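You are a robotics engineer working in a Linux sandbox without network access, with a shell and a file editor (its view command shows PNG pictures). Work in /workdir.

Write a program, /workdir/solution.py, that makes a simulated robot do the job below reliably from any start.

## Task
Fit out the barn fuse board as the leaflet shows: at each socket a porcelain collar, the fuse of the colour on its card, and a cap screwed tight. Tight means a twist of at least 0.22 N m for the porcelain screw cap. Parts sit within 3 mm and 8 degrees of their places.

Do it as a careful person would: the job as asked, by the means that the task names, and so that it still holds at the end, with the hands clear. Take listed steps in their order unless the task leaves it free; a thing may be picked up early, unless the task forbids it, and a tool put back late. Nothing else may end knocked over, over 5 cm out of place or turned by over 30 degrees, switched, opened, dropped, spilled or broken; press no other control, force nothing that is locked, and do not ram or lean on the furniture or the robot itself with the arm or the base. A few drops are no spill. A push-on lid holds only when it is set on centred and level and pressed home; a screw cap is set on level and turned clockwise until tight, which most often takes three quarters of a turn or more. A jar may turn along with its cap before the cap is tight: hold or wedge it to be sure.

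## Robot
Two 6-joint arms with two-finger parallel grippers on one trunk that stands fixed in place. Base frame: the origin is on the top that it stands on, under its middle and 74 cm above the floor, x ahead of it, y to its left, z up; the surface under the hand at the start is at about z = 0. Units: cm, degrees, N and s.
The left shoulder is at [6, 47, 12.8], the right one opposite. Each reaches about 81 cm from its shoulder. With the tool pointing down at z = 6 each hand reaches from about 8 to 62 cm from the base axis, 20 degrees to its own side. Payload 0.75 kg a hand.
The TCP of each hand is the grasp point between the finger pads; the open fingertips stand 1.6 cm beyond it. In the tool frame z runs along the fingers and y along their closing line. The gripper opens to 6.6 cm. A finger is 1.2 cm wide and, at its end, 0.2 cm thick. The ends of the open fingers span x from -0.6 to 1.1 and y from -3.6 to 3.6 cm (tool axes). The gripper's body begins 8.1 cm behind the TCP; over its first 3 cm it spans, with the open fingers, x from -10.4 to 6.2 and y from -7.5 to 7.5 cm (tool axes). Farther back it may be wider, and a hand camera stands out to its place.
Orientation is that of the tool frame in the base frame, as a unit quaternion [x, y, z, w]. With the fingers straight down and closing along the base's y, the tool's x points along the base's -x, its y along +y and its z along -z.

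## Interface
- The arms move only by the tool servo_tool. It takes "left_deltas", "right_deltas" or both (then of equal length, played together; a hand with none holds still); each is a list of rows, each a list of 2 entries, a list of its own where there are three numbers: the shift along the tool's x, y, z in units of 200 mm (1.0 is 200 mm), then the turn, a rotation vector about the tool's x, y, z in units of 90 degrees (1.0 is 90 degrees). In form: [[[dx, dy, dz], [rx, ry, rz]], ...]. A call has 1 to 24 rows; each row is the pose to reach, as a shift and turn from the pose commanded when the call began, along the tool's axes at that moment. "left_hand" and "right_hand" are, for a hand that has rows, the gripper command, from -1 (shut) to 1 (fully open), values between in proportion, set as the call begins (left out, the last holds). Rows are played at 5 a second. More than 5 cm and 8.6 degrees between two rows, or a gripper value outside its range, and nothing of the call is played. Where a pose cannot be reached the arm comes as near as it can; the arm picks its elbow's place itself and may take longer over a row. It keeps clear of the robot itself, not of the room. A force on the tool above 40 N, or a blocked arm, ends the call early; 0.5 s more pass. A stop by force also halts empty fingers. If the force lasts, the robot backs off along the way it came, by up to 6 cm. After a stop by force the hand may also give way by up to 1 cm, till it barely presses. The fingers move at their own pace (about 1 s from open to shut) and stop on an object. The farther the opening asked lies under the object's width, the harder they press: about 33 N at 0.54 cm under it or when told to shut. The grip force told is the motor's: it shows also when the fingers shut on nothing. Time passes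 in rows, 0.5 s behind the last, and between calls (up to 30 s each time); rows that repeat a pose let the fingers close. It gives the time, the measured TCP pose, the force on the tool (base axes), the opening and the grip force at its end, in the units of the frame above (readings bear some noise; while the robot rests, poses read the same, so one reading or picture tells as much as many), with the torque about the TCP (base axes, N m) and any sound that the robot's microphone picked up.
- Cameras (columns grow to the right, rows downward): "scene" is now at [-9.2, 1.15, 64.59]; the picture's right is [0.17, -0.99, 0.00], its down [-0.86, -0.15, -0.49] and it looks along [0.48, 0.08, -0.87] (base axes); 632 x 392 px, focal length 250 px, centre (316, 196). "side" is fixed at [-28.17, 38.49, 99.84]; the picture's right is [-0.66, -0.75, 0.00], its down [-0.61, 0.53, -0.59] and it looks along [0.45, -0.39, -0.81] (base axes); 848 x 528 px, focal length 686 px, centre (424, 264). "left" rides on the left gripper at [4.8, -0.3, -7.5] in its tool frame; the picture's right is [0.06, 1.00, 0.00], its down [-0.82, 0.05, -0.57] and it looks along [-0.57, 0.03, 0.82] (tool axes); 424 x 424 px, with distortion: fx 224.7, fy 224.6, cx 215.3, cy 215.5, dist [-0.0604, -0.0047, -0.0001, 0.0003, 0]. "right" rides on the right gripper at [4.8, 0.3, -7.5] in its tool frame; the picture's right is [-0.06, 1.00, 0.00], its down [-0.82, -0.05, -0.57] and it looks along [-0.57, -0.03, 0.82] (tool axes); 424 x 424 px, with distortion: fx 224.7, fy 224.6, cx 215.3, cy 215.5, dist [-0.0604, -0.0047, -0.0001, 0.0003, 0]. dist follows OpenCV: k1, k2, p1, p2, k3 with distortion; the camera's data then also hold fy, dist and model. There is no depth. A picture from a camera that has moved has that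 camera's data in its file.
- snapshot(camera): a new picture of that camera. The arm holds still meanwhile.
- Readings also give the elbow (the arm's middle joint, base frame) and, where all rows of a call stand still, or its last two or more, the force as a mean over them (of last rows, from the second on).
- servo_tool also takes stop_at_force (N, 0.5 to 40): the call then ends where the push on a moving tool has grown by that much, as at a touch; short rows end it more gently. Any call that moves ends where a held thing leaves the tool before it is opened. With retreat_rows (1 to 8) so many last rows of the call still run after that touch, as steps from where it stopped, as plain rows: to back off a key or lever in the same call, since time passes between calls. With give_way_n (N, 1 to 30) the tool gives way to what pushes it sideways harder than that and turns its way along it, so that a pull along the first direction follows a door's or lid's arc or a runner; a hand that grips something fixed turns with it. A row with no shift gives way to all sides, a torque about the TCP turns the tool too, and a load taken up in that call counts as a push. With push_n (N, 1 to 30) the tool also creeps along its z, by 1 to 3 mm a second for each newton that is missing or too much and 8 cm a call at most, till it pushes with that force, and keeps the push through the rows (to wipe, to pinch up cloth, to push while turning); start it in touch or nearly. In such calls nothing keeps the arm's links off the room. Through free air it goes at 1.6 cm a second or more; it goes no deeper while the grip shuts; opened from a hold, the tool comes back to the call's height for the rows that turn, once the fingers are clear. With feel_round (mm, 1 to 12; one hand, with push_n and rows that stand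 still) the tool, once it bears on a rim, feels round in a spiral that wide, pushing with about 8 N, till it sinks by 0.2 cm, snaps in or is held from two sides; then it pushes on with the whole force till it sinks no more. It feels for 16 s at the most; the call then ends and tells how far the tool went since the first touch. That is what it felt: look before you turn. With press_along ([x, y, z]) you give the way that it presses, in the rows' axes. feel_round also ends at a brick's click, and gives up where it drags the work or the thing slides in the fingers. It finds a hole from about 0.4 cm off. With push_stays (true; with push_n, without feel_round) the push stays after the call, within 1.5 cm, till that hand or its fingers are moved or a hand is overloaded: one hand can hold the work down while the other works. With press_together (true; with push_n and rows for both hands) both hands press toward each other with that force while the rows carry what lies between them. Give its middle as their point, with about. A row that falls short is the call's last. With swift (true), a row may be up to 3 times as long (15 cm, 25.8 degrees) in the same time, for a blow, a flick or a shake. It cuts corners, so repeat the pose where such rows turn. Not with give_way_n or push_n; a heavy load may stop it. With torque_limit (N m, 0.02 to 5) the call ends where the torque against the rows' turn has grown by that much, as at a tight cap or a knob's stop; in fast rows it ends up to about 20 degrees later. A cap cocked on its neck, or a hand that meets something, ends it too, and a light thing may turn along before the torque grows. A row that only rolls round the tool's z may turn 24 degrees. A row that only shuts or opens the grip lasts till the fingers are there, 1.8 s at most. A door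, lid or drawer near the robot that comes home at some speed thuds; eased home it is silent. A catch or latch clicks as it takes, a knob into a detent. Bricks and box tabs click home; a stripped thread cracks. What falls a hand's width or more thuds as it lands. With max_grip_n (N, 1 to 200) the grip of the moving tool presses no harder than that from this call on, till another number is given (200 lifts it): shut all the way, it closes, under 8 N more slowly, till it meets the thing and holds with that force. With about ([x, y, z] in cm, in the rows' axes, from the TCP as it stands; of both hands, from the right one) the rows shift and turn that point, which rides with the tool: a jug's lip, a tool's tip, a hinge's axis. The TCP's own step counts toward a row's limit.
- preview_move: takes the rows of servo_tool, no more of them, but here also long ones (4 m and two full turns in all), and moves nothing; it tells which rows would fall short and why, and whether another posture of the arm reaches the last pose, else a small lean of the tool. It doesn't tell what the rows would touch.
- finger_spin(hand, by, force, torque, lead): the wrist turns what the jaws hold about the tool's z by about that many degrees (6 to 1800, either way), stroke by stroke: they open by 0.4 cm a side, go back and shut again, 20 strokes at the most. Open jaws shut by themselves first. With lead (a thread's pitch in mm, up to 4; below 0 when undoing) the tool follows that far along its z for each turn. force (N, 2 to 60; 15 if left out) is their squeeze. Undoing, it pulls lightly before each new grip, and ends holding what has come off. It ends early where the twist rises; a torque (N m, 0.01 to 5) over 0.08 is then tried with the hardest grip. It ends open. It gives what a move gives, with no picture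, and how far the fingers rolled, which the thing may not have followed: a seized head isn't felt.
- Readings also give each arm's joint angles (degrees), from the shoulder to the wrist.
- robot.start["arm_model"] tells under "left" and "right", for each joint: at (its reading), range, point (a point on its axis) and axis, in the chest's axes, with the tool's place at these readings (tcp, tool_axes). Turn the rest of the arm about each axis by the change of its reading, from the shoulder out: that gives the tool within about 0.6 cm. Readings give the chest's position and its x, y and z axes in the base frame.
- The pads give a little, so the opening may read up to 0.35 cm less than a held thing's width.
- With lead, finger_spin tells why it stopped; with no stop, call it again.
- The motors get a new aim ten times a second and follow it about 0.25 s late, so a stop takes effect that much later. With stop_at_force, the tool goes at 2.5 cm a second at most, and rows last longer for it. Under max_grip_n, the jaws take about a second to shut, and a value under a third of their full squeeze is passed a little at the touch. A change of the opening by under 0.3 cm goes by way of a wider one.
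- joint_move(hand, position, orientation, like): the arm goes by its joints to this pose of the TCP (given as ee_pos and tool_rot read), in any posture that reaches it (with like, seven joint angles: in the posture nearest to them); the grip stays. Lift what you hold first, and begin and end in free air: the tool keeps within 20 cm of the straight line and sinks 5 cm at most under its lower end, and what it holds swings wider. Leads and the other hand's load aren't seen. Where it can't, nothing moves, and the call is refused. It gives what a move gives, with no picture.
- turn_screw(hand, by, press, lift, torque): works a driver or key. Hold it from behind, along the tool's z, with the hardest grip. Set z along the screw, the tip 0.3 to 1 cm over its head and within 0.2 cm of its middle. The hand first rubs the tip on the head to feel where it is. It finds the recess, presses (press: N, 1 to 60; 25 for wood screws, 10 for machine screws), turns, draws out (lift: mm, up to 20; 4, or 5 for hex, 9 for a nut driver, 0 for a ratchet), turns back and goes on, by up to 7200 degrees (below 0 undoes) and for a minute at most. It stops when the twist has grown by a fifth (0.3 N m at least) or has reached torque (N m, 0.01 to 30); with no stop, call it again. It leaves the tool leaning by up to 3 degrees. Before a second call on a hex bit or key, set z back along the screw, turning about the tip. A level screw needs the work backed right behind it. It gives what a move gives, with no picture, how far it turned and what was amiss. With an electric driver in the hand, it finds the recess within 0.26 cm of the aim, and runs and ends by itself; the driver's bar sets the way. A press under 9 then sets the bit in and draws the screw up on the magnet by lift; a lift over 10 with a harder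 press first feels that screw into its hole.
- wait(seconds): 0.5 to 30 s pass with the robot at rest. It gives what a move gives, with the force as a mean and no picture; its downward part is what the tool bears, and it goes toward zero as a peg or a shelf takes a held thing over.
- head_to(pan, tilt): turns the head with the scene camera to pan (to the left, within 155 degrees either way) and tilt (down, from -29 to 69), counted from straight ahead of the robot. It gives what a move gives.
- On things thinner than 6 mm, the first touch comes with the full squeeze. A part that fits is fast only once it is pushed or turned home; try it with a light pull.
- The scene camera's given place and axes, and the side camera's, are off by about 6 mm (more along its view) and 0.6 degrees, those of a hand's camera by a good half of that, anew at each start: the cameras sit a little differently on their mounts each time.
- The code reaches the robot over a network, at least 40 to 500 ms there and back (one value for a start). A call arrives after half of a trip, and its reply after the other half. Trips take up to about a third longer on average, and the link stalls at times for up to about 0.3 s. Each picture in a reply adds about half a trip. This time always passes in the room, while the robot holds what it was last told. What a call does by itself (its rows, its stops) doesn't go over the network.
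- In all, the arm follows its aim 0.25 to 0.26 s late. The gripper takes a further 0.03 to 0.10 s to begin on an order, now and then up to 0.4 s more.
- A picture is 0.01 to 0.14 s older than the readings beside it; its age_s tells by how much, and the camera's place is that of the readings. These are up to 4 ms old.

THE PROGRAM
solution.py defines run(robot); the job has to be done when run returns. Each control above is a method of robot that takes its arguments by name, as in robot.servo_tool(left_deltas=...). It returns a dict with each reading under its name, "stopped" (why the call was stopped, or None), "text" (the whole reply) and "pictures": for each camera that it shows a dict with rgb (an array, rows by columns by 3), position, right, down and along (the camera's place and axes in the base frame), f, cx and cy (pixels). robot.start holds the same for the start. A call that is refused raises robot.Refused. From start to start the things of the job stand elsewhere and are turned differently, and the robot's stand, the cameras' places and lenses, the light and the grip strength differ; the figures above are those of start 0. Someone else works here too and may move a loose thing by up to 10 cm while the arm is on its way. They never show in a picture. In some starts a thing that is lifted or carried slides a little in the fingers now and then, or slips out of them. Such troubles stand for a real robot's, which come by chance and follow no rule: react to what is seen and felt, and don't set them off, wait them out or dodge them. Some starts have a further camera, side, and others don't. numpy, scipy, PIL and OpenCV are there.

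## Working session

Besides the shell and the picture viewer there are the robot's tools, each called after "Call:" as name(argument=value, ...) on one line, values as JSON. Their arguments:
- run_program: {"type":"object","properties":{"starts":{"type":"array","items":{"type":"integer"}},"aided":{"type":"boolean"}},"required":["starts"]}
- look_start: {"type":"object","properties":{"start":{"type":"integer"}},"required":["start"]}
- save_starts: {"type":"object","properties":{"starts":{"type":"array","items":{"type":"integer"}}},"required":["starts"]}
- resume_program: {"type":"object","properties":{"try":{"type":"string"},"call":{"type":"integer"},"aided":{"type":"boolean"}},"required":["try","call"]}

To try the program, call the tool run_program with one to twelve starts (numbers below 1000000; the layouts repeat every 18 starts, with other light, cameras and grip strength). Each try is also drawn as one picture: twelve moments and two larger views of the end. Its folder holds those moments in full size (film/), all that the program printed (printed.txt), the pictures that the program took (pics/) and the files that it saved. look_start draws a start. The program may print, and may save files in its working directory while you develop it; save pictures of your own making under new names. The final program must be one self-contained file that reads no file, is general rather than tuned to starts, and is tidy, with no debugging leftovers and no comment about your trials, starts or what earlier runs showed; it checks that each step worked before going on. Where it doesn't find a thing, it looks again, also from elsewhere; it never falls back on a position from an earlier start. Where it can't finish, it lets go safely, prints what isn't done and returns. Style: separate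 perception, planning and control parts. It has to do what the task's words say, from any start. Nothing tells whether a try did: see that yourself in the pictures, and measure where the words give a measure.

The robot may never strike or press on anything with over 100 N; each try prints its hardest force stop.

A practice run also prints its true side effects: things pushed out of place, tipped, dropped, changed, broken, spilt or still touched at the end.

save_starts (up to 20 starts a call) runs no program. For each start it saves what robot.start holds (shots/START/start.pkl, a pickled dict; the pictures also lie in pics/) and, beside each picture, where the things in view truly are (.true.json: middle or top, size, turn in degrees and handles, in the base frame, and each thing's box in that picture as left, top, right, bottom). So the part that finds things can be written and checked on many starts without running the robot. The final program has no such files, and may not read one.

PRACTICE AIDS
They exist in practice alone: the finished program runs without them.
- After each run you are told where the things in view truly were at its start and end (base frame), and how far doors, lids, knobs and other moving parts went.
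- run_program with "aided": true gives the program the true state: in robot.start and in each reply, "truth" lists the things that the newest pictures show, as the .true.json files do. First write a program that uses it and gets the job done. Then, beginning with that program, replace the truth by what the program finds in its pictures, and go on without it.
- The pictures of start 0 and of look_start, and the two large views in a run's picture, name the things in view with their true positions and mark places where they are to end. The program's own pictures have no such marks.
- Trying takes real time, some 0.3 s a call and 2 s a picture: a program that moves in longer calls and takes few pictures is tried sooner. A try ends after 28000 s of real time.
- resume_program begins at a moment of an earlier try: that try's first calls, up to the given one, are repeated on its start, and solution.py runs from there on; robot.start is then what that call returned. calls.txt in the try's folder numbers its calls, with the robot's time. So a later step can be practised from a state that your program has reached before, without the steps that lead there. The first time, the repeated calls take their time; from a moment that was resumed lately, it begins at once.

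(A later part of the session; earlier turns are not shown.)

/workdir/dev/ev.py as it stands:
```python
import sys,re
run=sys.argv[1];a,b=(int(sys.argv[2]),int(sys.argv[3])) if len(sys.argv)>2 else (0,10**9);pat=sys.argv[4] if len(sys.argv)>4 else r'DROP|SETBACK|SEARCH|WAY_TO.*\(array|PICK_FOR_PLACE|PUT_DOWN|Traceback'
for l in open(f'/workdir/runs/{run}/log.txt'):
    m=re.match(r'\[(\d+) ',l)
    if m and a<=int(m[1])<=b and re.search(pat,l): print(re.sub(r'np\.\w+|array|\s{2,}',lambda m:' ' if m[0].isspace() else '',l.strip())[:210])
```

View /workdir/v/a.png

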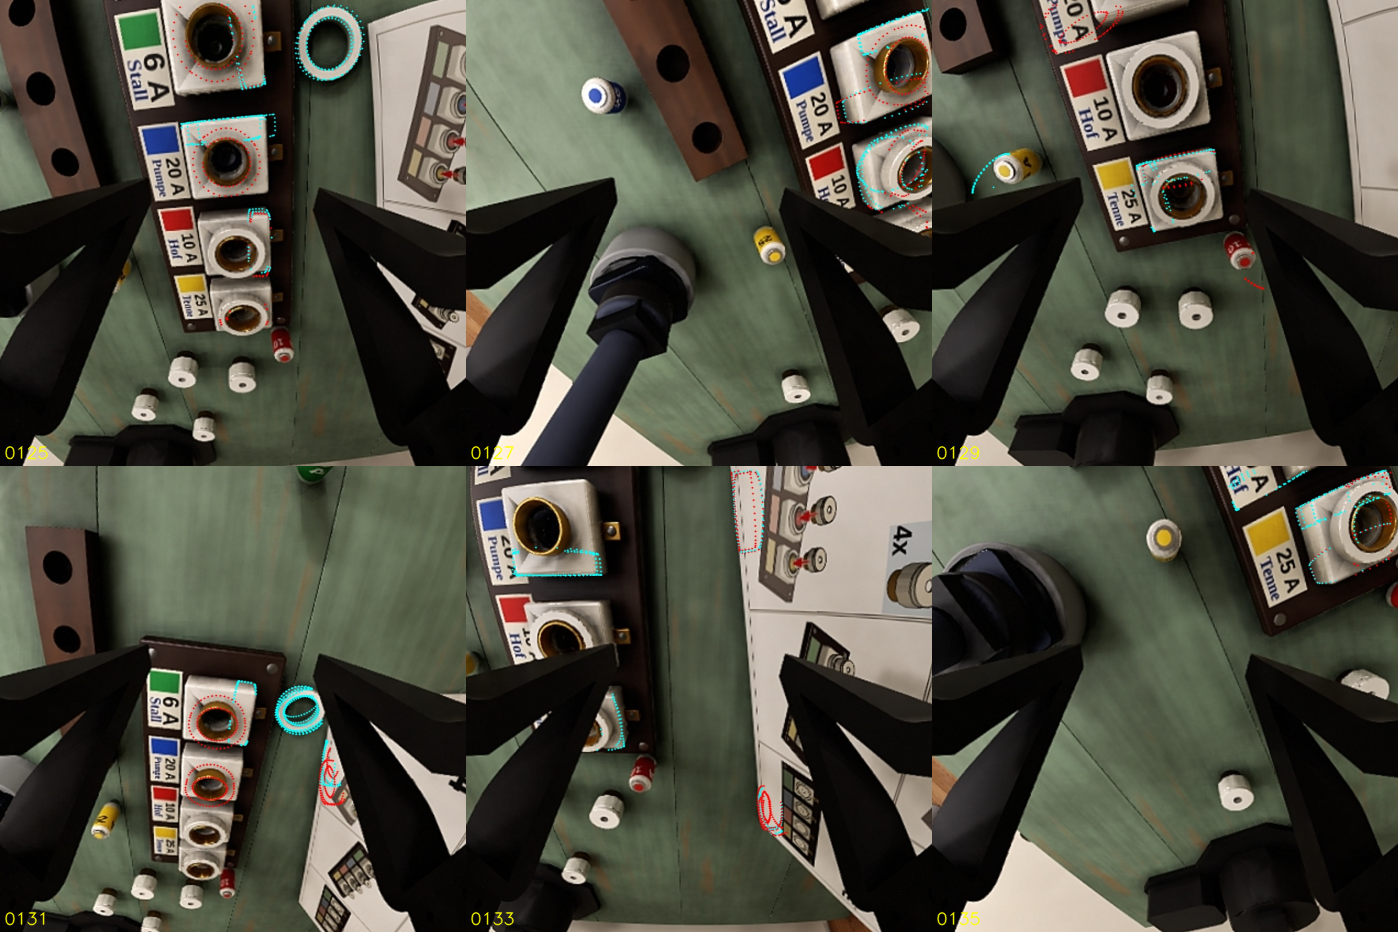

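```bash
cd /workdir && python dev/ev.py 018_start18 125 125 'fit' ; python dev/ev.py 018_start18 55 57 'fit' | head -20; python dev/ev.py 018_start18 764 772 'move' | cut -d' ' -f1-12;  for s in 19 20 21; do python dev/ev.py 018_start$s | grep -v "dropped on" | uniq -f 2 | cut -c1-170; done
```

```text
[125 269s] fit fit_on_socket sup 0.41 n 24 [ 0.09 -0.05 -0.15] [ 0.5 0.1 -0. ]
[125 269s] fit fit_on_socket sup 0.48 n 36 [ 0.05 -0.17 -0.32] [ 0.6 -0. -0. ]
[125 269s] fit likely_parts sup 0.68 n 59 [-0.23 0.02 -0.02] [ 0.1 -0.2 0. ]
[125 269s] fit likely_parts sup 0.70 n 28 [ 0.07 -0.05 0.05] [-0.3 -0. 0.5]
[125 269s] fit likely_parts sup 0.76 n 28 [ 0.39 -0.05 -0.05] [-0.6 0. -0. ]
[125 269s] fit likely_parts sup 0.52 n 12 [ 0.03 -0.1 0.04] [-0. 0.2 -4.1]
[125 269s] fit likely_parts sup 0.44 n 11 [ 0.1 -0.08 0.05] [0. 0.1 3.8]
[125 269s] fit likely_parts sup 0.48 n 13 [ 0.16 -0.21 -0.02] [-0. -0. 2.7]
[125 269s] fit likely_parts sup 0.41 n 9 [ 0.04 -0.04 -0.05] [ 0. -0.2 -0.9]
[125 269s] fit likely_parts sup 0.00 n 0 [ 0.27 0.3 -0.13] [0.4 0.6 0. ]
[125 269s] fit fallen_parts sup 0.82 n 62 [ 0.13 0.11 -0.03] [11.2 -9.8 -0.4]
[125 269s] fit fallen_parts sup 0.54 n 22 [ 0.6 0.01 -0.25] [-0.7 0.5 0.1]
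[125 269s] fit fallen_parts sup 0.72 n 28 [0.08 0.02 0.43] [-0.6 -3.3 0. ]
[125 269s] fit fallen_parts sup 0.56 n 14 [ 0.19 0.08 -0.59] [ 2.1 -9. 1.1]
[125 269s] fit fallen_parts sup 0.75 n 18 [ 0.03 -0.1 -0.62] [10.7 -1.8 -1.2]
[125 269s] fit fallen_parts sup 0.79 n 27 [0.02 0.3 0.05] [10.7 1.1 1.9]
[125 269s] fit fallen_parts sup 0.70 n 14 [ 0.22 0.04 -0.72] [ 1.7 -7.5 -1.8]
[125 269s] fit fallen_parts sup 0.00 n 0 [ 0. 0. -0.] [0. 0. 0.]
[57 140s] fit likely_parts sup 0.82 n 73 [0.08 0.09 0.13] [-0.1 -0. 0. ]
[57 140s] fit likely_parts sup 0.31 n 29 [ 0.02 0.09 -0.02] [0.1 0. 0. ]
[57 140s] fit likely_parts sup 0.33 n 8 [ 0.26 -0.32 0. ] [ 0. -0. -0.7]
[57 140s] fit likely_parts sup 0.36 n 29 [ 0.09 0.06 -0.02] [0. 0. 2.7]
[57 140s] fit likely_parts sup 0.38 n 10 [-0.11 0.11 0.02] [0.1 0. 5.2]
[57 140s] fit likely_parts sup 0.28 n 13 [-0.1 0.16 0.02] [0.1 0. 8.2]
[57 140s] fit likely_parts sup 0.38 n 13 [-0. -0.23 0.03] [ 0.1 -0.1 1.8]
[57 140s] fit likely_parts sup 0.38 n 13 [-0.01 -0.23 0.03] [ 0.1 -0. 1.7]
[57 140s] fit fallen_parts sup 0.82 n 73 [-0.03 0.03 0.09] [-0.5 1.1 -0.1]
[57 140s] fit fallen_parts sup 0.30 n 8 [ 0.02 -0.41 0.06] [14.6 -0.4 2.7]
[57 140s] fit fallen_parts sup 0.98 n 88 [ 0.54 -0.94 -1.54] [27.6 14.5 -3.5]
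[57 140s] fit fallen_parts sup 0.35 n 9 [ 0.03 -0.3 0.05] [-8.8 -0.1 1.8]
[57 140s] fit fallen_parts sup 0.33 n 10 [ 0.02 -0.18 0.12] [ 4.8 -4.2 -2.4]
[57 140s] fit fallen_parts sup 0.44 n 35 [-0.14 0.12 -0.16] [-3.5 -2.6 2.3]
[57 140s] fit fallen_parts sup 0.38 n 11 [-0.02 -0.15 0.03] [ 4.9 -4.1 -2.3]
[57 140s] fit fallen_parts sup 0.25 n 13 [ 0.01 -0.65 0.09] [ 22. 3.1 -10.6]
[764 1934s] move r 19.35 to [ 40.1 -58.9 14.6] err [
[766 1941s] move r 19.32 to [ 27.3 -46.5 21.9] err [
[767 1944s] move l 20.86 to [40. 61.9 14.7] err [ 0.01
[769 1952s] move l 20.91 to [26.9 47.2 21.8] err [-0.01 -0.03
[772 1960s] move r 1.00 to [ 56.5 -44.8 19.7] err [
[53 132s] DROP collar 2 32 [60.5 38.9 5.1]
[58 141s] SEARCH collar [60.71 38.84 7.71] -> (([59.94, 40.03, 0.45]), ([0., 0., 1.]), ([59.5, 39.5, 0.6], 0))
[120 253s] DROP collar 6 16 [35.5 22.8 7.9]
[125 262s] SEARCH collar [38.64 16.86 12.7 ] -> (([35.49, 22.71, 0.68]), ([-0., 0., 1.]), ([34.8, 22.4, 0.6], 0))
[186 375s] DROP green fuse 16 19 [46.2 2.7 12.5]
[193 393s] SEARCH green fuse [41.91 9.95 11.59] -> (([56.71, 2.49, 1.02]), ([-1. , 0.03, 0. ]), ([56.4, 2.1, 1.1], 90))
[196 404s] SETBACK ('no hand can take the green fuse where it is',) ['g', 'fit', 'g', 'pick']
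[206 451s] SEARCH green fuse [56.71 2.49 1.02] -> (([56.81, 2.72, 0.94]), ([-1. , 0.03, 0. ]), ([56.4, 2.1, 1.1], 90))
[209 461s] SETBACK ('no hand can take the green fuse where it is',) ['g', 'fit', 'g', 'pick']
[219 507s] SEARCH green fuse [56.81 2.72 0.94] -> (([56.76, 2.7 , 1. ]), ([-1. , 0.02, 0. ]), ([56.4, 2.1, 1.1], 90))
[222 517s] SETBACK ('no hand can take the green fuse where it is',) ['g', 'fit', 'g', 'pick']
[238 590s] SEARCH green fuse [56.76 2.7 1. ] -> (([56.7 , 2.6 , 1.09]), ([-1. , 0.02, 0. ]), ([56.4, 2.1, 1.1], 90))
[241 600s] SETBACK ('no hand can take the green fuse where it is',) ['g', 'fit', 'g', 'pick']
[244 618s] SEARCH green fuse [56.7 2.6 1.09] -> (([56.02, 2.53, 1.03]), ([ 1., -0., -0.]), ([56.4, 2.1, 1.1], 90))
[248 630s] SETBACK ('no hand can take the green fuse where it is',) ['g', 'fit', 'g', 'pick']
[251 649s] SEARCH green fuse [56.02 2.53 1.03] -> (([56.77, 2.4 , 1.03]), ([-1. , 0.03, -0. ]), ([56.4, 2.1, 1.1], 90))
[255 661s] SETBACK ('no hand can take the green fuse where it is',) ['g', 'fit', 'g', 'pick']
[271 736s] SEARCH green fuse [56.77 2.4 1.03] -> (([56.67, 2.57, 1.08]), ([-1. , 0.04, -0. ]), ([56.4, 2.1, 1.1], 90))
[285 772s] DROP blue fuse 15 19 [29.1 4.9 13.1]
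[294 792s] SEARCH blue fuse [36.83 3.77 12.05] -> (([16.35, 3.94, 1.09]), ([ 0.93, -0.36, -0. ]), ([15.5, 3.8, 1.1], 90))
[298 804s] WAY_TO_SOCKET blue fuse [16.4 3.9 1.1] 16.0 (([11. , -6.8, 1.1]), ([0.38, 0.92, 0. ]))
[298 804s] PICK_FOR_PLACE blue fuse left 0.1 (0, 'pitch', 90, 'ends', )
[315 852s] PUT_DOWN [11.08 -6.86 1.42]
[316 852s] WAY_TO_SOCKET blue fuse [11.3 -4.5 1.1] 12.2 (([ 7.5, 10.5, 0. ]), ([0., 0., 1.]))
[316 852s] PICK_FOR_PLACE blue fuse right 9.1 (38, 'pitch', 52, 'ends', )
[336 907s] PUT_DOWN [ 7.51 10.55 0.14]
[373 981s] DROP yellow fuse 13 19 [30.1 -5.7 11.4]
[378 988s] SEARCH yellow fuse [35.5 -7.85 11.58] -> (([29.97, -5.47, 2.46]), ([ 0., -0., 1.]), ([29.3, -5.9, 2.5], 0))
[415 1057s] DROP red fuse 2 12 [53.5 -6.5 7.4]
[420 1065s] SEARCH red fuse [53.48 -6.61 9.43] -> (([53.63, -6.42, 2.48]), ([-0., -0., 1.]), ([52.7, -7.1, 2.5], 0))
[465 1158s] DROP cap 3 19 [ 17.7 -17.4 7.9]
[472 1178s] SEARCH cap [ 17.63 -17.16 11.06] -> (([ 19.08, -17.09, 1.84]), ([-0. , -0.01, 1. ]), ([18.5, -17.5, 1.7], 0))
[646 1588s] DROP cap 8 18 [ 33.2 -37.4 12.9]
[651 1596s] SEARCH cap [ 38.33 -29.43 14.35] -> (([ 38.49, -24.17, 1.73]), ([-0.01, -1. , 0. ]), ([37.6, -24.6, 1.8], 90))
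[654 1604s] WAY_TO_SOCKET cap [ 38.5 -24.2 1.7] 12.7 (([12. , 4.5, 0. ]), ([0., 0., 1.]))
[654 1604s] PICK_FOR_PLACE cap right 9.6 (38, 'pitch', 52, 'ends', )
[675 1659s] PUT_DOWN [12.09 4.6 0.05]
[54 129s] DROP collar 21 22 [37.5 -2.9 11.1]
[101 280s] SEARCH collar [34.72 -6.45 7.07] -> (([ 60.12, -24.22, 6.72]), ([-0.61, 0.75, 0.25]), ([37.5, -2.5, 4.8], 0))
[219 487s] DROP collar 7 23 [34. 42.9 10.4]
[224 495s] SEARCH collar [37.81 36.25 12.07] -> (([34.15, 42.68, 0.72]), ([-0., 0., 1.]), ([34.0, 43.3, 0.6], 0))
[263 569s] DROP collar 12 18 [41.9 3.5 12. ]
[270 582s] SETBACK ('no hand can take the collar where it is',) ['g', 'fit', 'g', 'pick']
[278 616s] SEARCH collar [ 60.12 -24.22 6.72] -> (([ 59.89, -24.52, 6.75]), ([-0.55, 0.81, 0.2 ]), ([35.0, -6.2, 4.8], 0))
[281 624s] SETBACK ('no hand can take the collar where it is',) ['g', 'fit', 'g', 'pick']
[283 639s] SEARCH collar [ 59.89 -24.52 6.75] -> (([ 65.5 , -23.1 , 2.32]), ([ 0.22, -0.98, 0.01]), ([49.1, 4.3, 0.6], 180))
[286 649s] SETBACK ('no hand can take the collar where it is',) ['g', 'fit', 'g', 'pick']
[304 715s] SEARCH collar [ 65.5 -23.1 2.32] -> (([48.87, 3.59, 0.57]), ([-0., -0., 1.]), ([49.1, 4.3, 0.6], 180))
[347 795s] DROP yellow fuse 3 19 [23.8 -0.4 7.6]
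[352 802s] SEARCH yellow fuse [23.76 -0.29 11.53] -> (([23.73, -0.38, 2.48]), ([0., 0., 1.]), ([23.6, 0.0, 2.5], 0))
[393 883s] DROP red fuse 13 19 [24.4 -3.1 11.4]
[402 905s] SEARCH red fuse [29.98 -1.53 11.38] -> (([24.25, -3.15, 2.41]), ([-0., 0., 1.]), ([24.5, -2.6, 2.5], 0))
[439 974s] DROP blue fuse 2 19 [10.5 21.5 7.6]
[444 980s] SEARCH blue fuse [10.5 21.4 9.51] -> (([10.23, 21.38, 2.49]), ([ 0. , -0.01, 1. ]), ([10.4, 21.9, 2.5], 0))
[490 1061s] WAY_TO_SOCKET cap [ 27.2 -34.8 1.8] 3.0 (([21., 0., 0.]), ([0., 0., 1.]))
[500 1087s] SETBACK ('the cap is not seen in the fingers',) ['g', 'pick', 'g', 'see_held']
[505 1093s] SEARCH cap [ 8.41 -3.72 4.84] -> (([ 8.7 , -3.34, 1.71]), ([-0., 0., 1.]), ([8.8, -2.8, 1.7], 0))
[509 1106s] WAY_TO_SOCKET cap [ 27.4 -34.9 1.8] 3.0 (([21., 0., 0.]), ([0., 0., 1.]))
[522 1136s] DROP cap 2 21 [ 8.7 -3.5 6.8]
[527 1146s] SEARCH cap [ 8.67 -3.6 8.86] -> (([ 3.04, -11.15, 1.77]), ([-0.12, 0.99, -0. ]), ([3.1, -10.8, 1.8], 90))
[531 1159s] WAY_TO_SOCKET cap [ 3. -11.1 1.8] 18.9 (([10.4, 5.2, 1.8]), ([ 0.92, -0.38, 0. ]))
[531 1159s] WAY_TO_SOCKET cap [ 27.3 -34.9 1.8] 3.0 (([18., 0., 0.]), ([0., 0., 1.]))
[531 1159s] PICK_FOR_PLACE cap left 3.7 (30, 'pitch', 90, 'ends', )
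[548 1211s] PUT_DOWN [10.45 5.47 1.71]
[549 1211s] WAY_TO_SOCKET cap [11.9 5.3 1.5] 11.8 (([12. , -4.5, 0. ]), ([0., 0., 1.]))
[549 1211s] PICK_FOR_PLACE cap left 8.7 (35, 'pitch', 52, 'ends', )
[568 1257s] PUT_DOWN [12.05 -4.49 0.13]
[727 1600s] DROP cap 10 23 [ 31.2 -30.4 12.2]
[732 1607s] SEARCH cap [ 35.47 -22.33 14.06] -> (([ 27.27, -18.9 , 1.9 ]), ([ 0.39, -0.92, 0. ]), ([27.5, -18.5, 1.8], 90))
[735 1616s] WAY_TO_SOCKET cap [ 27.3 -18.9 1.9] 12.8 (([12. , 4.5, 0. ]), ([0., 0., 1.]))
[735 1616s] PICK_FOR_PLACE cap right 9.7 (38, 'pitch', 52, 'ends', )
[752 1664s] PUT_DOWN [12.01 4.52 0.05]
[102 200s] DROP collar 16 17 [37.8 12.8 10.6]
[188 471s] SEARCH collar [35.16 8.62 7.61] -> (([18.79, 73.9 , 2.32]), ([-0.98, -0.19, 0. ]), ([25.5, 49.9, 0.6], 0))
[191 481s] WAY_TO_SOCKET collar [18.8 73.9 2.3] 14.5 (([42. , 40.5, 0. ]), ([0., 0., 1.]))
[191 481s] PICK_FOR_PLACE collar left 11.1 (38, 'pitch', 52, 'ends', )
[194 505s] PICK_FOR_PLACE collar left 11.0 (38, 'pitch', 52, 'ends', )
[196 508s] SETBACK ('the collar is not where it was',) ['g', 'pick', 'g', 'see_loose']
[285 656s] SETBACK ('the collar does not go onto its socket',) ['g', 'fit', 'g', 'insert']
[299 677s] PUT_DOWN [46.46 6.01 0.03]
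[301 680s] SEARCH collar [46.46 6. 0.58] -> (([46.63, 5.99, 0.62]), ([-0., -0., 1.]), ([46.4, 5.8, 0.6], 0))
[396 854s] DROP yellow fuse 22 28 [40.2 14. 15. ]
[410 896s] SEARCH yellow fuse [39.5 4.7 13.1] -> (([46.5 , 15.18, 1.27]), ([-0.8 , -0.58, 0.14]), ([46.0, 14.5, 1.1], 90))
[413 905s] WAY_TO_SOCKET yellow fuse [46.5 15.2 1.3] 18.4 (([38.2, 36.5, 1.1]), ([0.92, 0.38, 0. ]))
[413 905s] PICK_FOR_PLACE yellow fuse left 2.8 (8, 'pitch', 90, 'ends', )
[416 923s] PICK_FOR_PLACE yellow fuse left 0.4 (0, 'pitch', 90, 'ends', )
[435 959s] PUT_DOWN [38.19 36.63 1.15]
[436 959s] SETBACK ('the yellow fuse is not where it was',) ['g', 'fit', 'g', 'see_loose']
[440 966s] SEARCH yellow fuse [40.5 37.59 1.14] -> (([42.12, 35.5 , 1.22]), ([-0.93, -0.35, 0.08]), ([41.4, 34.9, 1.1], 90))
[443 975s] WAY_TO_SOCKET yellow fuse [42.1 35.5 1.2] 12.3 (([ 9., -6., 0.]), ([0., 0., 1.]))
[443 975s] PICK_FOR_PLACE yellow fuse left 9.1 (33, 'pitch', 52, 'ends', )
[446 995s] PICK_FOR_PLACE yellow fuse left 9.5 (38, 'pitch', 52, 'ends', )
[467 1038s] PUT_DOWN [ 8.98 -6.01 0.11]
[509 1112s] DROP red fuse 9 25 [13.1 3.9 11.4]
[514 1118s] SEARCH red fuse [17.59 1.9 11.78] -> (([13.41, 3.84, 2.52]), ([-0., -0., 1.]), ([13.2, 3.9, 2.5], 0))
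[555 1191s] DROP blue fuse 4 14 [48.6 13.4 8.1]
[560 1198s] SEARCH blue fuse [47.22 12.42 11.64] -> (([48.67, 13.35, 2.5 ]), ([ 0., -0., 1.]), ([48.5, 13.2, 2.5], 0))
[596 1264s] DROP green fuse 11 20 [27.6 4.7 13.4]
[605 1285s] SEARCH green fuse [31.12 9.2 13.42] -> (([23.89, 4.68, 1.13]), ([-1. , -0.02, -0. ]), ([23.8, 4.7, 1.1], 90))
[609 1298s] SETBACK ('no hand can take the green fuse where it is',) ['g', 'fit', 'g', 'pick']
[612 1317s] SEARCH green fuse [23.89 4.68 1.13] -> (([23.81, 4.74, 1.15]), ([-1. , -0.01, 0. ]), ([23.8, 4.7, 1.1], 90))
[616 1329s] SETBACK ('no hand can take the green fuse where it is',) ['g', 'fit', 'g', 'pick']
[619 1347s] SEARCH green fuse [23.81 4.74 1.15] -> (([23.79, 4.75, 1.13]), ([-1. , -0.01, 0. ]), ([23.8, 4.7, 1.1], 90))
[623 1358s] SETBACK ('no hand can take the green fuse where it is',) ['g', 'fit', 'g', 'pick']
[626 1378s] SEARCH green fuse [23.79 4.75 1.13] -> (([23.86, 4.73, 1.15]), ([-1., -0., -0.]), ([23.8, 4.7, 1.1], 90))
[630 1389s] SETBACK ('no hand can take the green fuse where it is',) ['g', 'fit', 'g', 'pick']
[633 1408s] SEARCH green fuse [23.86 4.73 1.15] -> (([23.83, 4.74, 1.12]), ([-1. , -0.01, -0. ]), ([23.8, 4.7, 1.1], 90))
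[637 1421s] SETBACK ('no hand can take the green fuse where it is',) ['g', 'fit', 'g', 'pick']
[640 1441s] SEARCH green fuse [23.83 4.74 1.12] -> (([23.78, 4.75, 1.11]), ([-1. , -0.01, 0. ]), ([23.8, 4.7, 1.1], 90))
[644 1452s] SETBACK ('no hand can take the green fuse where it is',) ['g', 'fit', 'g', 'pick']
[647 1468s] SEARCH green fuse [23.78 4.75 1.11] -> (([23.84, 4.7 , 1.14]), ([-1. , -0.02, -0. ]), ([23.8, 4.7, 1.1], 90))
[831 1872s] DROP cap 7 16 [ 28.6 -32.6 10.3]
[836 1880s] SEARCH cap [ 33.41 -24.33 13.02] -> (([ 23.26, -24.17, 1.93]), ([ 0.52, -0.85, 0.01]), ([23.0, -24.3, 1.8], 90))
[839 1888s] WAY_TO_SOCKET cap [ 23.3 -24.2 1.9] 12.7 (([12. , 4.5, 0. ]), ([0., 0., 1.]))
[839 1888s] PICK_FOR_PLACE cap right 9.7 (38, 'pitch', 52, 'ends', )
[850 1929s] SETBACK ('the cap is not seen in the fingers',) ['g', 'put_down', 'g', 'see_held']
[856 1938s] PUT_DOWN [12.04 4.48 0.05]
```

```bash
cd /workdir; wc -l src/*.py; cat src/a_geometry.py src/b_shapes.py
```

```text
  138 src/a_geometry.py
  168 src/b_shapes.py
  604 src/c_perception.py
   99 src/d_calibration.py
  282 src/e_planning.py
  149 src/f_control.py
  485 src/g_job.py
 1925 total
"""Fit out the barn fuse board: a collar, a fuse and a tight cap at each socket.

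Lengths are in cm and angles in radians. Poses are 4 x 4 matrices, in the base
frame unless said otherwise. The file has these parts: geometry, the robot's and
the things' shapes, perception, calibration, planning, control and the job.
"""
import contextlib
import itertools
from collections import Counter, namedtuple

import cv2
import numpy as np
from scipy.spatial.transform import Rotation

DEG = np.pi / 180
UP = np.array([0.0, 0.0, 1.0])


class Setback(Exception):
    """A step did not work out; it may be tried again."""


# ------------------------------------------------------------------ geometry

def rot(vector):
    return cv2.Rodrigues(np.asarray(vector, float))[0]


def rot_y(angle):
    c, s = np.cos(angle), np.sin(angle)
    return np.array([[c, 0, s], [0, 1, 0], [-s, 0, c]])


def rot_z(angle):
    c, s = np.cos(angle), np.sin(angle)
    return np.array([[c, -s, 0], [s, c, 0], [0, 0, 1]])


def rot_vector(matrix):
    return Rotation.from_matrix(matrix).as_rotvec()


def pose(position=(0, 0, 0), turn=np.eye(3)):
    place = np.eye(4)
    place[:3, :3], place[:3, 3] = turn, position
    return place


def inverse(place):
    return pose(-place[:3, :3].T @ place[:3, 3], place[:3, :3].T)


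def carry(place, points):
    return np.asarray(points) @ place[:3, :3].T + place[:3, 3]


def shifted(place, offset):
    return pose(place[:3, 3] + offset, place[:3, :3])


def nudged(place, step, pivot):
    """The pose turned by step[3:] about the pivot and shifted by step[:3]."""
    turn = rot(step[3:])
    return pose(pivot + turn @ (place[:3, 3] - pivot) + step[:3], turn @ place[:3, :3])


def step_between(start, end, pivot):
    """The step that nudges start into end."""
    motion = end @ inverse(start)
    return np.r_[carry(motion, pivot) - pivot, rot_vector(motion[:3, :3])]


def unit(vectors):
    vectors = np.asarray(vectors, float)
    return vectors / (np.linalg.norm(vectors, axis=-1, keepdims=True) + 1e-12)


def angle_between(a, b):
    return np.arctan2(np.linalg.norm(np.cross(a, b)), np.dot(a, b))


def turn_onto(a, b):
    """The smallest rotation that takes direction a to direction b."""
    return rot(unit(np.cross(a, b)) * angle_between(a, b))


def spun_like(place, other):
    """The pose of a round thing, spun about its axis so that it is as near to the other as can be."""
    return pose(place[:3, 3], turn_onto(other[:3, 2], place[:3, 2]) @ other[:3, :3])


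def wrapped(angle):
    return (angle + np.pi) % (2 * np.pi) - np.pi


def span(reach, step):
    count = int(round(reach / step))
    return np.arange(-count, count + 1) * step


def grid(*axes):
    return np.stack(np.meshgrid(*axes, indexing="ij"), -1).reshape(-1, len(axes)).astype(float)


def outside_by(excess):
    return np.linalg.norm(np.maximum(excess, 0), axis=-1) + np.minimum(excess.max(-1), 0)


class Box:
    def __init__(self, place, low, high):
        self.half = (np.array(high) - low) / 2
        self.place = place @ pose((np.array(high) + low) / 2)
        self.back = inverse(self.place)

    def distance(self, points):
        return outside_by(np.abs(carry(self.back, points)) - self.half)


class Drum:
    """A cylinder, or a tube, along the z axis of its pose."""

    def __init__(self, place, radius, bottom, top, bore=-1e3):
        self.radius, self.bore, self.half = radius, bore, (top - bottom) / 2
        self.place = place @ pose((0, 0, (top + bottom) / 2))
        self.back = inverse(self.place)

    def distance(self, points):
        local = carry(self.back, points)
        out = np.hypot(local[..., 0], local[..., 1])
        radial = np.maximum(out - self.radius, self.bore - out)
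        return outside_by(np.stack([radial, np.abs(local[..., 2]) - self.half], -1))


def distance_to(solids, points):
    nearest = np.full(np.shape(points)[:-1], 1e3)
    for solid in solids:
        nearest = np.minimum(nearest, solid.distance(points))
    return nearest


# --------------------------------------------------------- the robot's shape

SIDES = ("left", "right")
SHOULDER = {"left": np.array([6, 47, 12.8]), "right": np.array([6, -47, 12.8])}
JOINT_SIGNS = {"left": np.array([-1, 1, 1, -1, 1, -1]), "right": np.ones(6)}
UPPER_ARM, FOREARM, HAND = np.array([5.955, 0, 30.0]), 30.0, 19.98
JOINT_LOW = np.array([-172, -100, 17, -171, 8, -171]) * DEG
JOINT_HIGH = np.array([172, 68, 172, 171, 122, 171]) * DEG
FULL_OPENING = 6.6

Chain = namedtuple("Chain", "tool elbow wrist axes pivots")


def chain(side, q):
    """Forward kinematics: tool pose, elbow, wrist, and the six joint axes with a point on each."""
    waist = rot_z(q[0])
    fore = waist @ rot_y(q[1] + q[2])
    rolled = fore @ rot_z(q[3])
    tool = rolled @ rot_y(q[4]) @ rot_z(q[5])
    elbow = SHOULDER[side] + waist @ rot_y(q[1]) @ UPPER_ARM
    wrist = elbow + FOREARM * fore[:, 2]
    axes = np.array([UP, waist[:, 1], waist[:, 1], fore[:, 2], rolled[:, 1], tool[:, 2]])
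    pivots = np.array([SHOULDER[side], SHOULDER[side], elbow, wrist, wrist, wrist])
    return Chain(pose(wrist + HAND * tool[:, 2], tool), elbow, wrist, axes, pivots)


def joint_loads(side, q):
    """The torque of the arm's own weight about each joint, in link weights times metres."""
    links = chain(side, q)
    middles = np.array([SHOULDER[side] + links.elbow, links.elbow + links.wrist, links.wrist + links.tool[:3, 3]]) / 2
    carried = np.array([[1, 0.8, 1], [1, 0.8, 1], [0, 0.8, 1], [0, 0, 1], [0, 0, 1], [0, 0, 1]])
    levers = (carried[:, :, None] * (middles - links.pivots[:, None])).sum(1)
    return (links.axes * np.cross(levers, -UP)).sum(1) / 100


def joints_for(side, tool):
    """Inverse kinematics, elbow up; None where the arm cannot stretch that far."""
    reach = tool[:3, 3] - HAND * tool[:3, 2] - SHOULDER[side]
    upper, length = np.linalg.norm(UPPER_ARM), np.linalg.norm(reach)
    cosine = (length ** 2 - upper ** 2 - FOREARM ** 2) / (2 * upper * FOREARM)
    if abs(cosine) >= 1:
        return None
    bend, offset = np.arccos(cosine), np.arctan2(UPPER_ARM[0], UPPER_ARM[2])
    waist = np.arctan2(reach[1], reach[0])
    shoulder = (np.arccos(reach[2] / length) - offset
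                - np.arctan2(FOREARM * np.sin(bend), upper + FOREARM * cosine))
    hand = (rot_z(waist) @ rot_y(shoulder + bend + offset)).T @ tool[:3, :3]
    return np.array([waist, shoulder, bend + offset, np.arctan2(hand[1, 2], hand[0, 2]),
                     np.arccos(np.clip(hand[2, 2], -1, 1)), np.arctan2(hand[2, 1], -hand[2, 0])])


def pointing_down(heading=0.0, pitch=0.0):
    """Tool orientation: the camera looks towards heading, the fingers lean that way by pitch."""
    return rot_z(heading) @ rot_y(np.pi - pitch)


def hand_balls(opening):
    """Balls (x, y, z, radius) in the tool frame that cover the hand."""
    finger = [(x, 0.15, 1.3, 0.3) for x in (-0.2, 0.3, 0.8)]
    finger += [(x, 0.3, 0.6, 0.5) for x in (-0.1, 0.7)]
    finger += [(0.2, 0.6, -0.5, 1.0), (0.1, 1.1, -2.2, 1.6), (0, 1.6, -4.4, 2.3), (0, 1.8, -6.5, 2.5)]
    balls = [(x, sign * (opening / 2 + y), z, r) for x, y, z, r in finger for sign in (1, -1)]
    balls += [(x, y, -9.6, 1.5) for x in (-4, 0, 4.7) for y in (-6, -3, 0, 3, 6)]
    balls += [(-7.6, y, z, 3.0) for y in (-1.5, 1.5) for z in (-11, -15)]
    balls += [(4.8, 0, -8.3, 1.8), (-9.2, 0, -9.3, 1.3), (0, 0, -13, 5.0), (0, 0, -18, 4.5)]
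    return np.array(balls)


def robot_solids():
    """The camera mast and the two arm stands."""
    solids = [Drum(pose(), 5.2, 0, 9), Drum(pose((0, 0, 4), rot_y(-14 * DEG)), 3.0, 0, 70)]
    for side in SIDES:
        stand = pose(SHOULDER[side] * [1, 1, 0])
        solids += [Drum(stand, 11, 0, 2), Drum(stand, 6.5, 0, 16), Box(stand, (-22, -6, 0), (0, 6, 7))]
    return solids


# -------------------------------------------------------- the things' shapes

# Parts are round about their z axis and stand on their origin.
KINDS = ("collar", "fuse", "cap")
RADIUS = {"collar": 2.35, "fuse": 1.1, "cap": 1.75}
HEIGHT = {"collar": 1.1, "fuse": 5.0, "cap": 3.5}
COLLAR_BORE = 1.67
HUES = {"green": 135, "blue": 222, "red": 0, "yellow": 48}

# The board's origin lies on the bench under the middle of its row of sockets; the cards are on its -x side.
SOCKETS = range(4)
SOCKET_Y = (1.5 - np.arange(4)) * 7.38
CARD_X, CARD_Y, CARD_HALF = -5.18, (10.865, 3.49, -3.49, -10.865), (1.61, 3.11)
PATCH_Y, PATCH_HALF = 1.86, (1.337, 0.985)
BASE_X, BASE_HALF_Y = (-2.985, 2.9), 2.73
PLATE_TOP, BASE_TOP, NECK_TOP = 1.7, 4.015, 5.23
NECK_RADIUS, NECK_BORE = 1.585, 1.467
RIM = {"collar": NECK_TOP, "fuse": NECK_TOP, "cap": 7.2}    # height of a part's foot where it can first touch
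SEAT = {"collar": 4.17, "fuse": 2.15, "cap": 5.28}          # and where it comes to rest
CAP_HOME, THREAD_PITCH = 4.2, 0.365                         # a tight cap's foot

LEAFLET_WIDTH, LEAFLET_LENGTH, LEAFLET_LEAN = 42.0, 29.7, 26 * DEG
BLOCK_HALF, BLOCK_TOP = (2.4, 11.2), 2.2
BENCH_BACK, BENCH_HALF_WIDTH = 43.0, 65.0                   # from the board


def resting_poses(kind, spot, step):
    """The poses in which a part can rest on the bench over a spot: upright, lying every way, and a cap upside down."""
    ways = [(HEIGHT[kind] / 2, np.eye(3))]
    ways += [(RADIUS[kind], rot_z(heading) @ rot_y(90 * DEG)) for heading in np.arange(step / 2, 2 * np.pi, step)]
    ways += [(HEIGHT[kind] / 2, rot_y(np.pi))] * (kind == "cap")
    return [pose((*spot, height), turn) @ pose(-UP * HEIGHT[kind] / 2) for height, turn in ways]


class Part:
    def __init__(self, kind, place, colour=None):
        self.kind, self.place, self.colour = kind, place, colour

    def __str__(self):
        return f"{self.colour} {self.kind}" if self.colour else self.kind

    @property
    def sort(self):
        """Parts of one sort can stand in for each other."""
        return self.colour or self.kind

    @property
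    def middle(self):
        return carry(self.place, UP * HEIGHT[self.kind] / 2)

    @property
    def axis(self):
        return self.place[:3, 2]

    @property
    def stands(self):
        """Whether it is upright on the bench."""
        return self.axis[2] > 0.99 and self.place[2, 3] < 0.6

    @property
    def width(self):
        """Its size along y; in a tool's frame, the width between the fingers."""
        return HEIGHT[self.kind] if abs(self.axis[1]) > 0.7 else 2 * RADIUS[self.kind]

    def moved(self, motion):
        return Part(self.kind, motion @ self.place, self.colour)

    def solid(self):
        bore = {"bore": COLLAR_BORE} if self.kind == "collar" else {}
        return Drum(self.place, RADIUS[self.kind], 0, HEIGHT[self.kind], **bore)


def board_solids(board, sockets):
    solids = [Box(board, (-7.8, -16.3, 0), (5.0, 16.3, PLATE_TOP))]
    for index in sockets:
        socket = board @ pose((0, SOCKET_Y[index], 0))
        solids.append(Box(socket, (BASE_X[0], -BASE_HALF_Y, 0), (BASE_X[1], BASE_HALF_Y, BASE_TOP)))
        solids.append(Drum(socket, NECK_RADIUS, BASE_TOP, NECK_TOP, NECK_BORE))
    return solids


def leaflet_solid(foot):
    """The leaflet leans back from the middle of its front edge."""
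    return Box(foot @ pose(turn=rot_y(LEAFLET_LEAN)), (0, -LEAFLET_WIDTH / 2, 0),
               (18, LEAFLET_WIDTH / 2, LEAFLET_LENGTH))


def block_solid(place):
    return Box(place, (-BLOCK_HALF[0], -BLOCK_HALF[1], 0), (*BLOCK_HALF, BLOCK_TOP))
```

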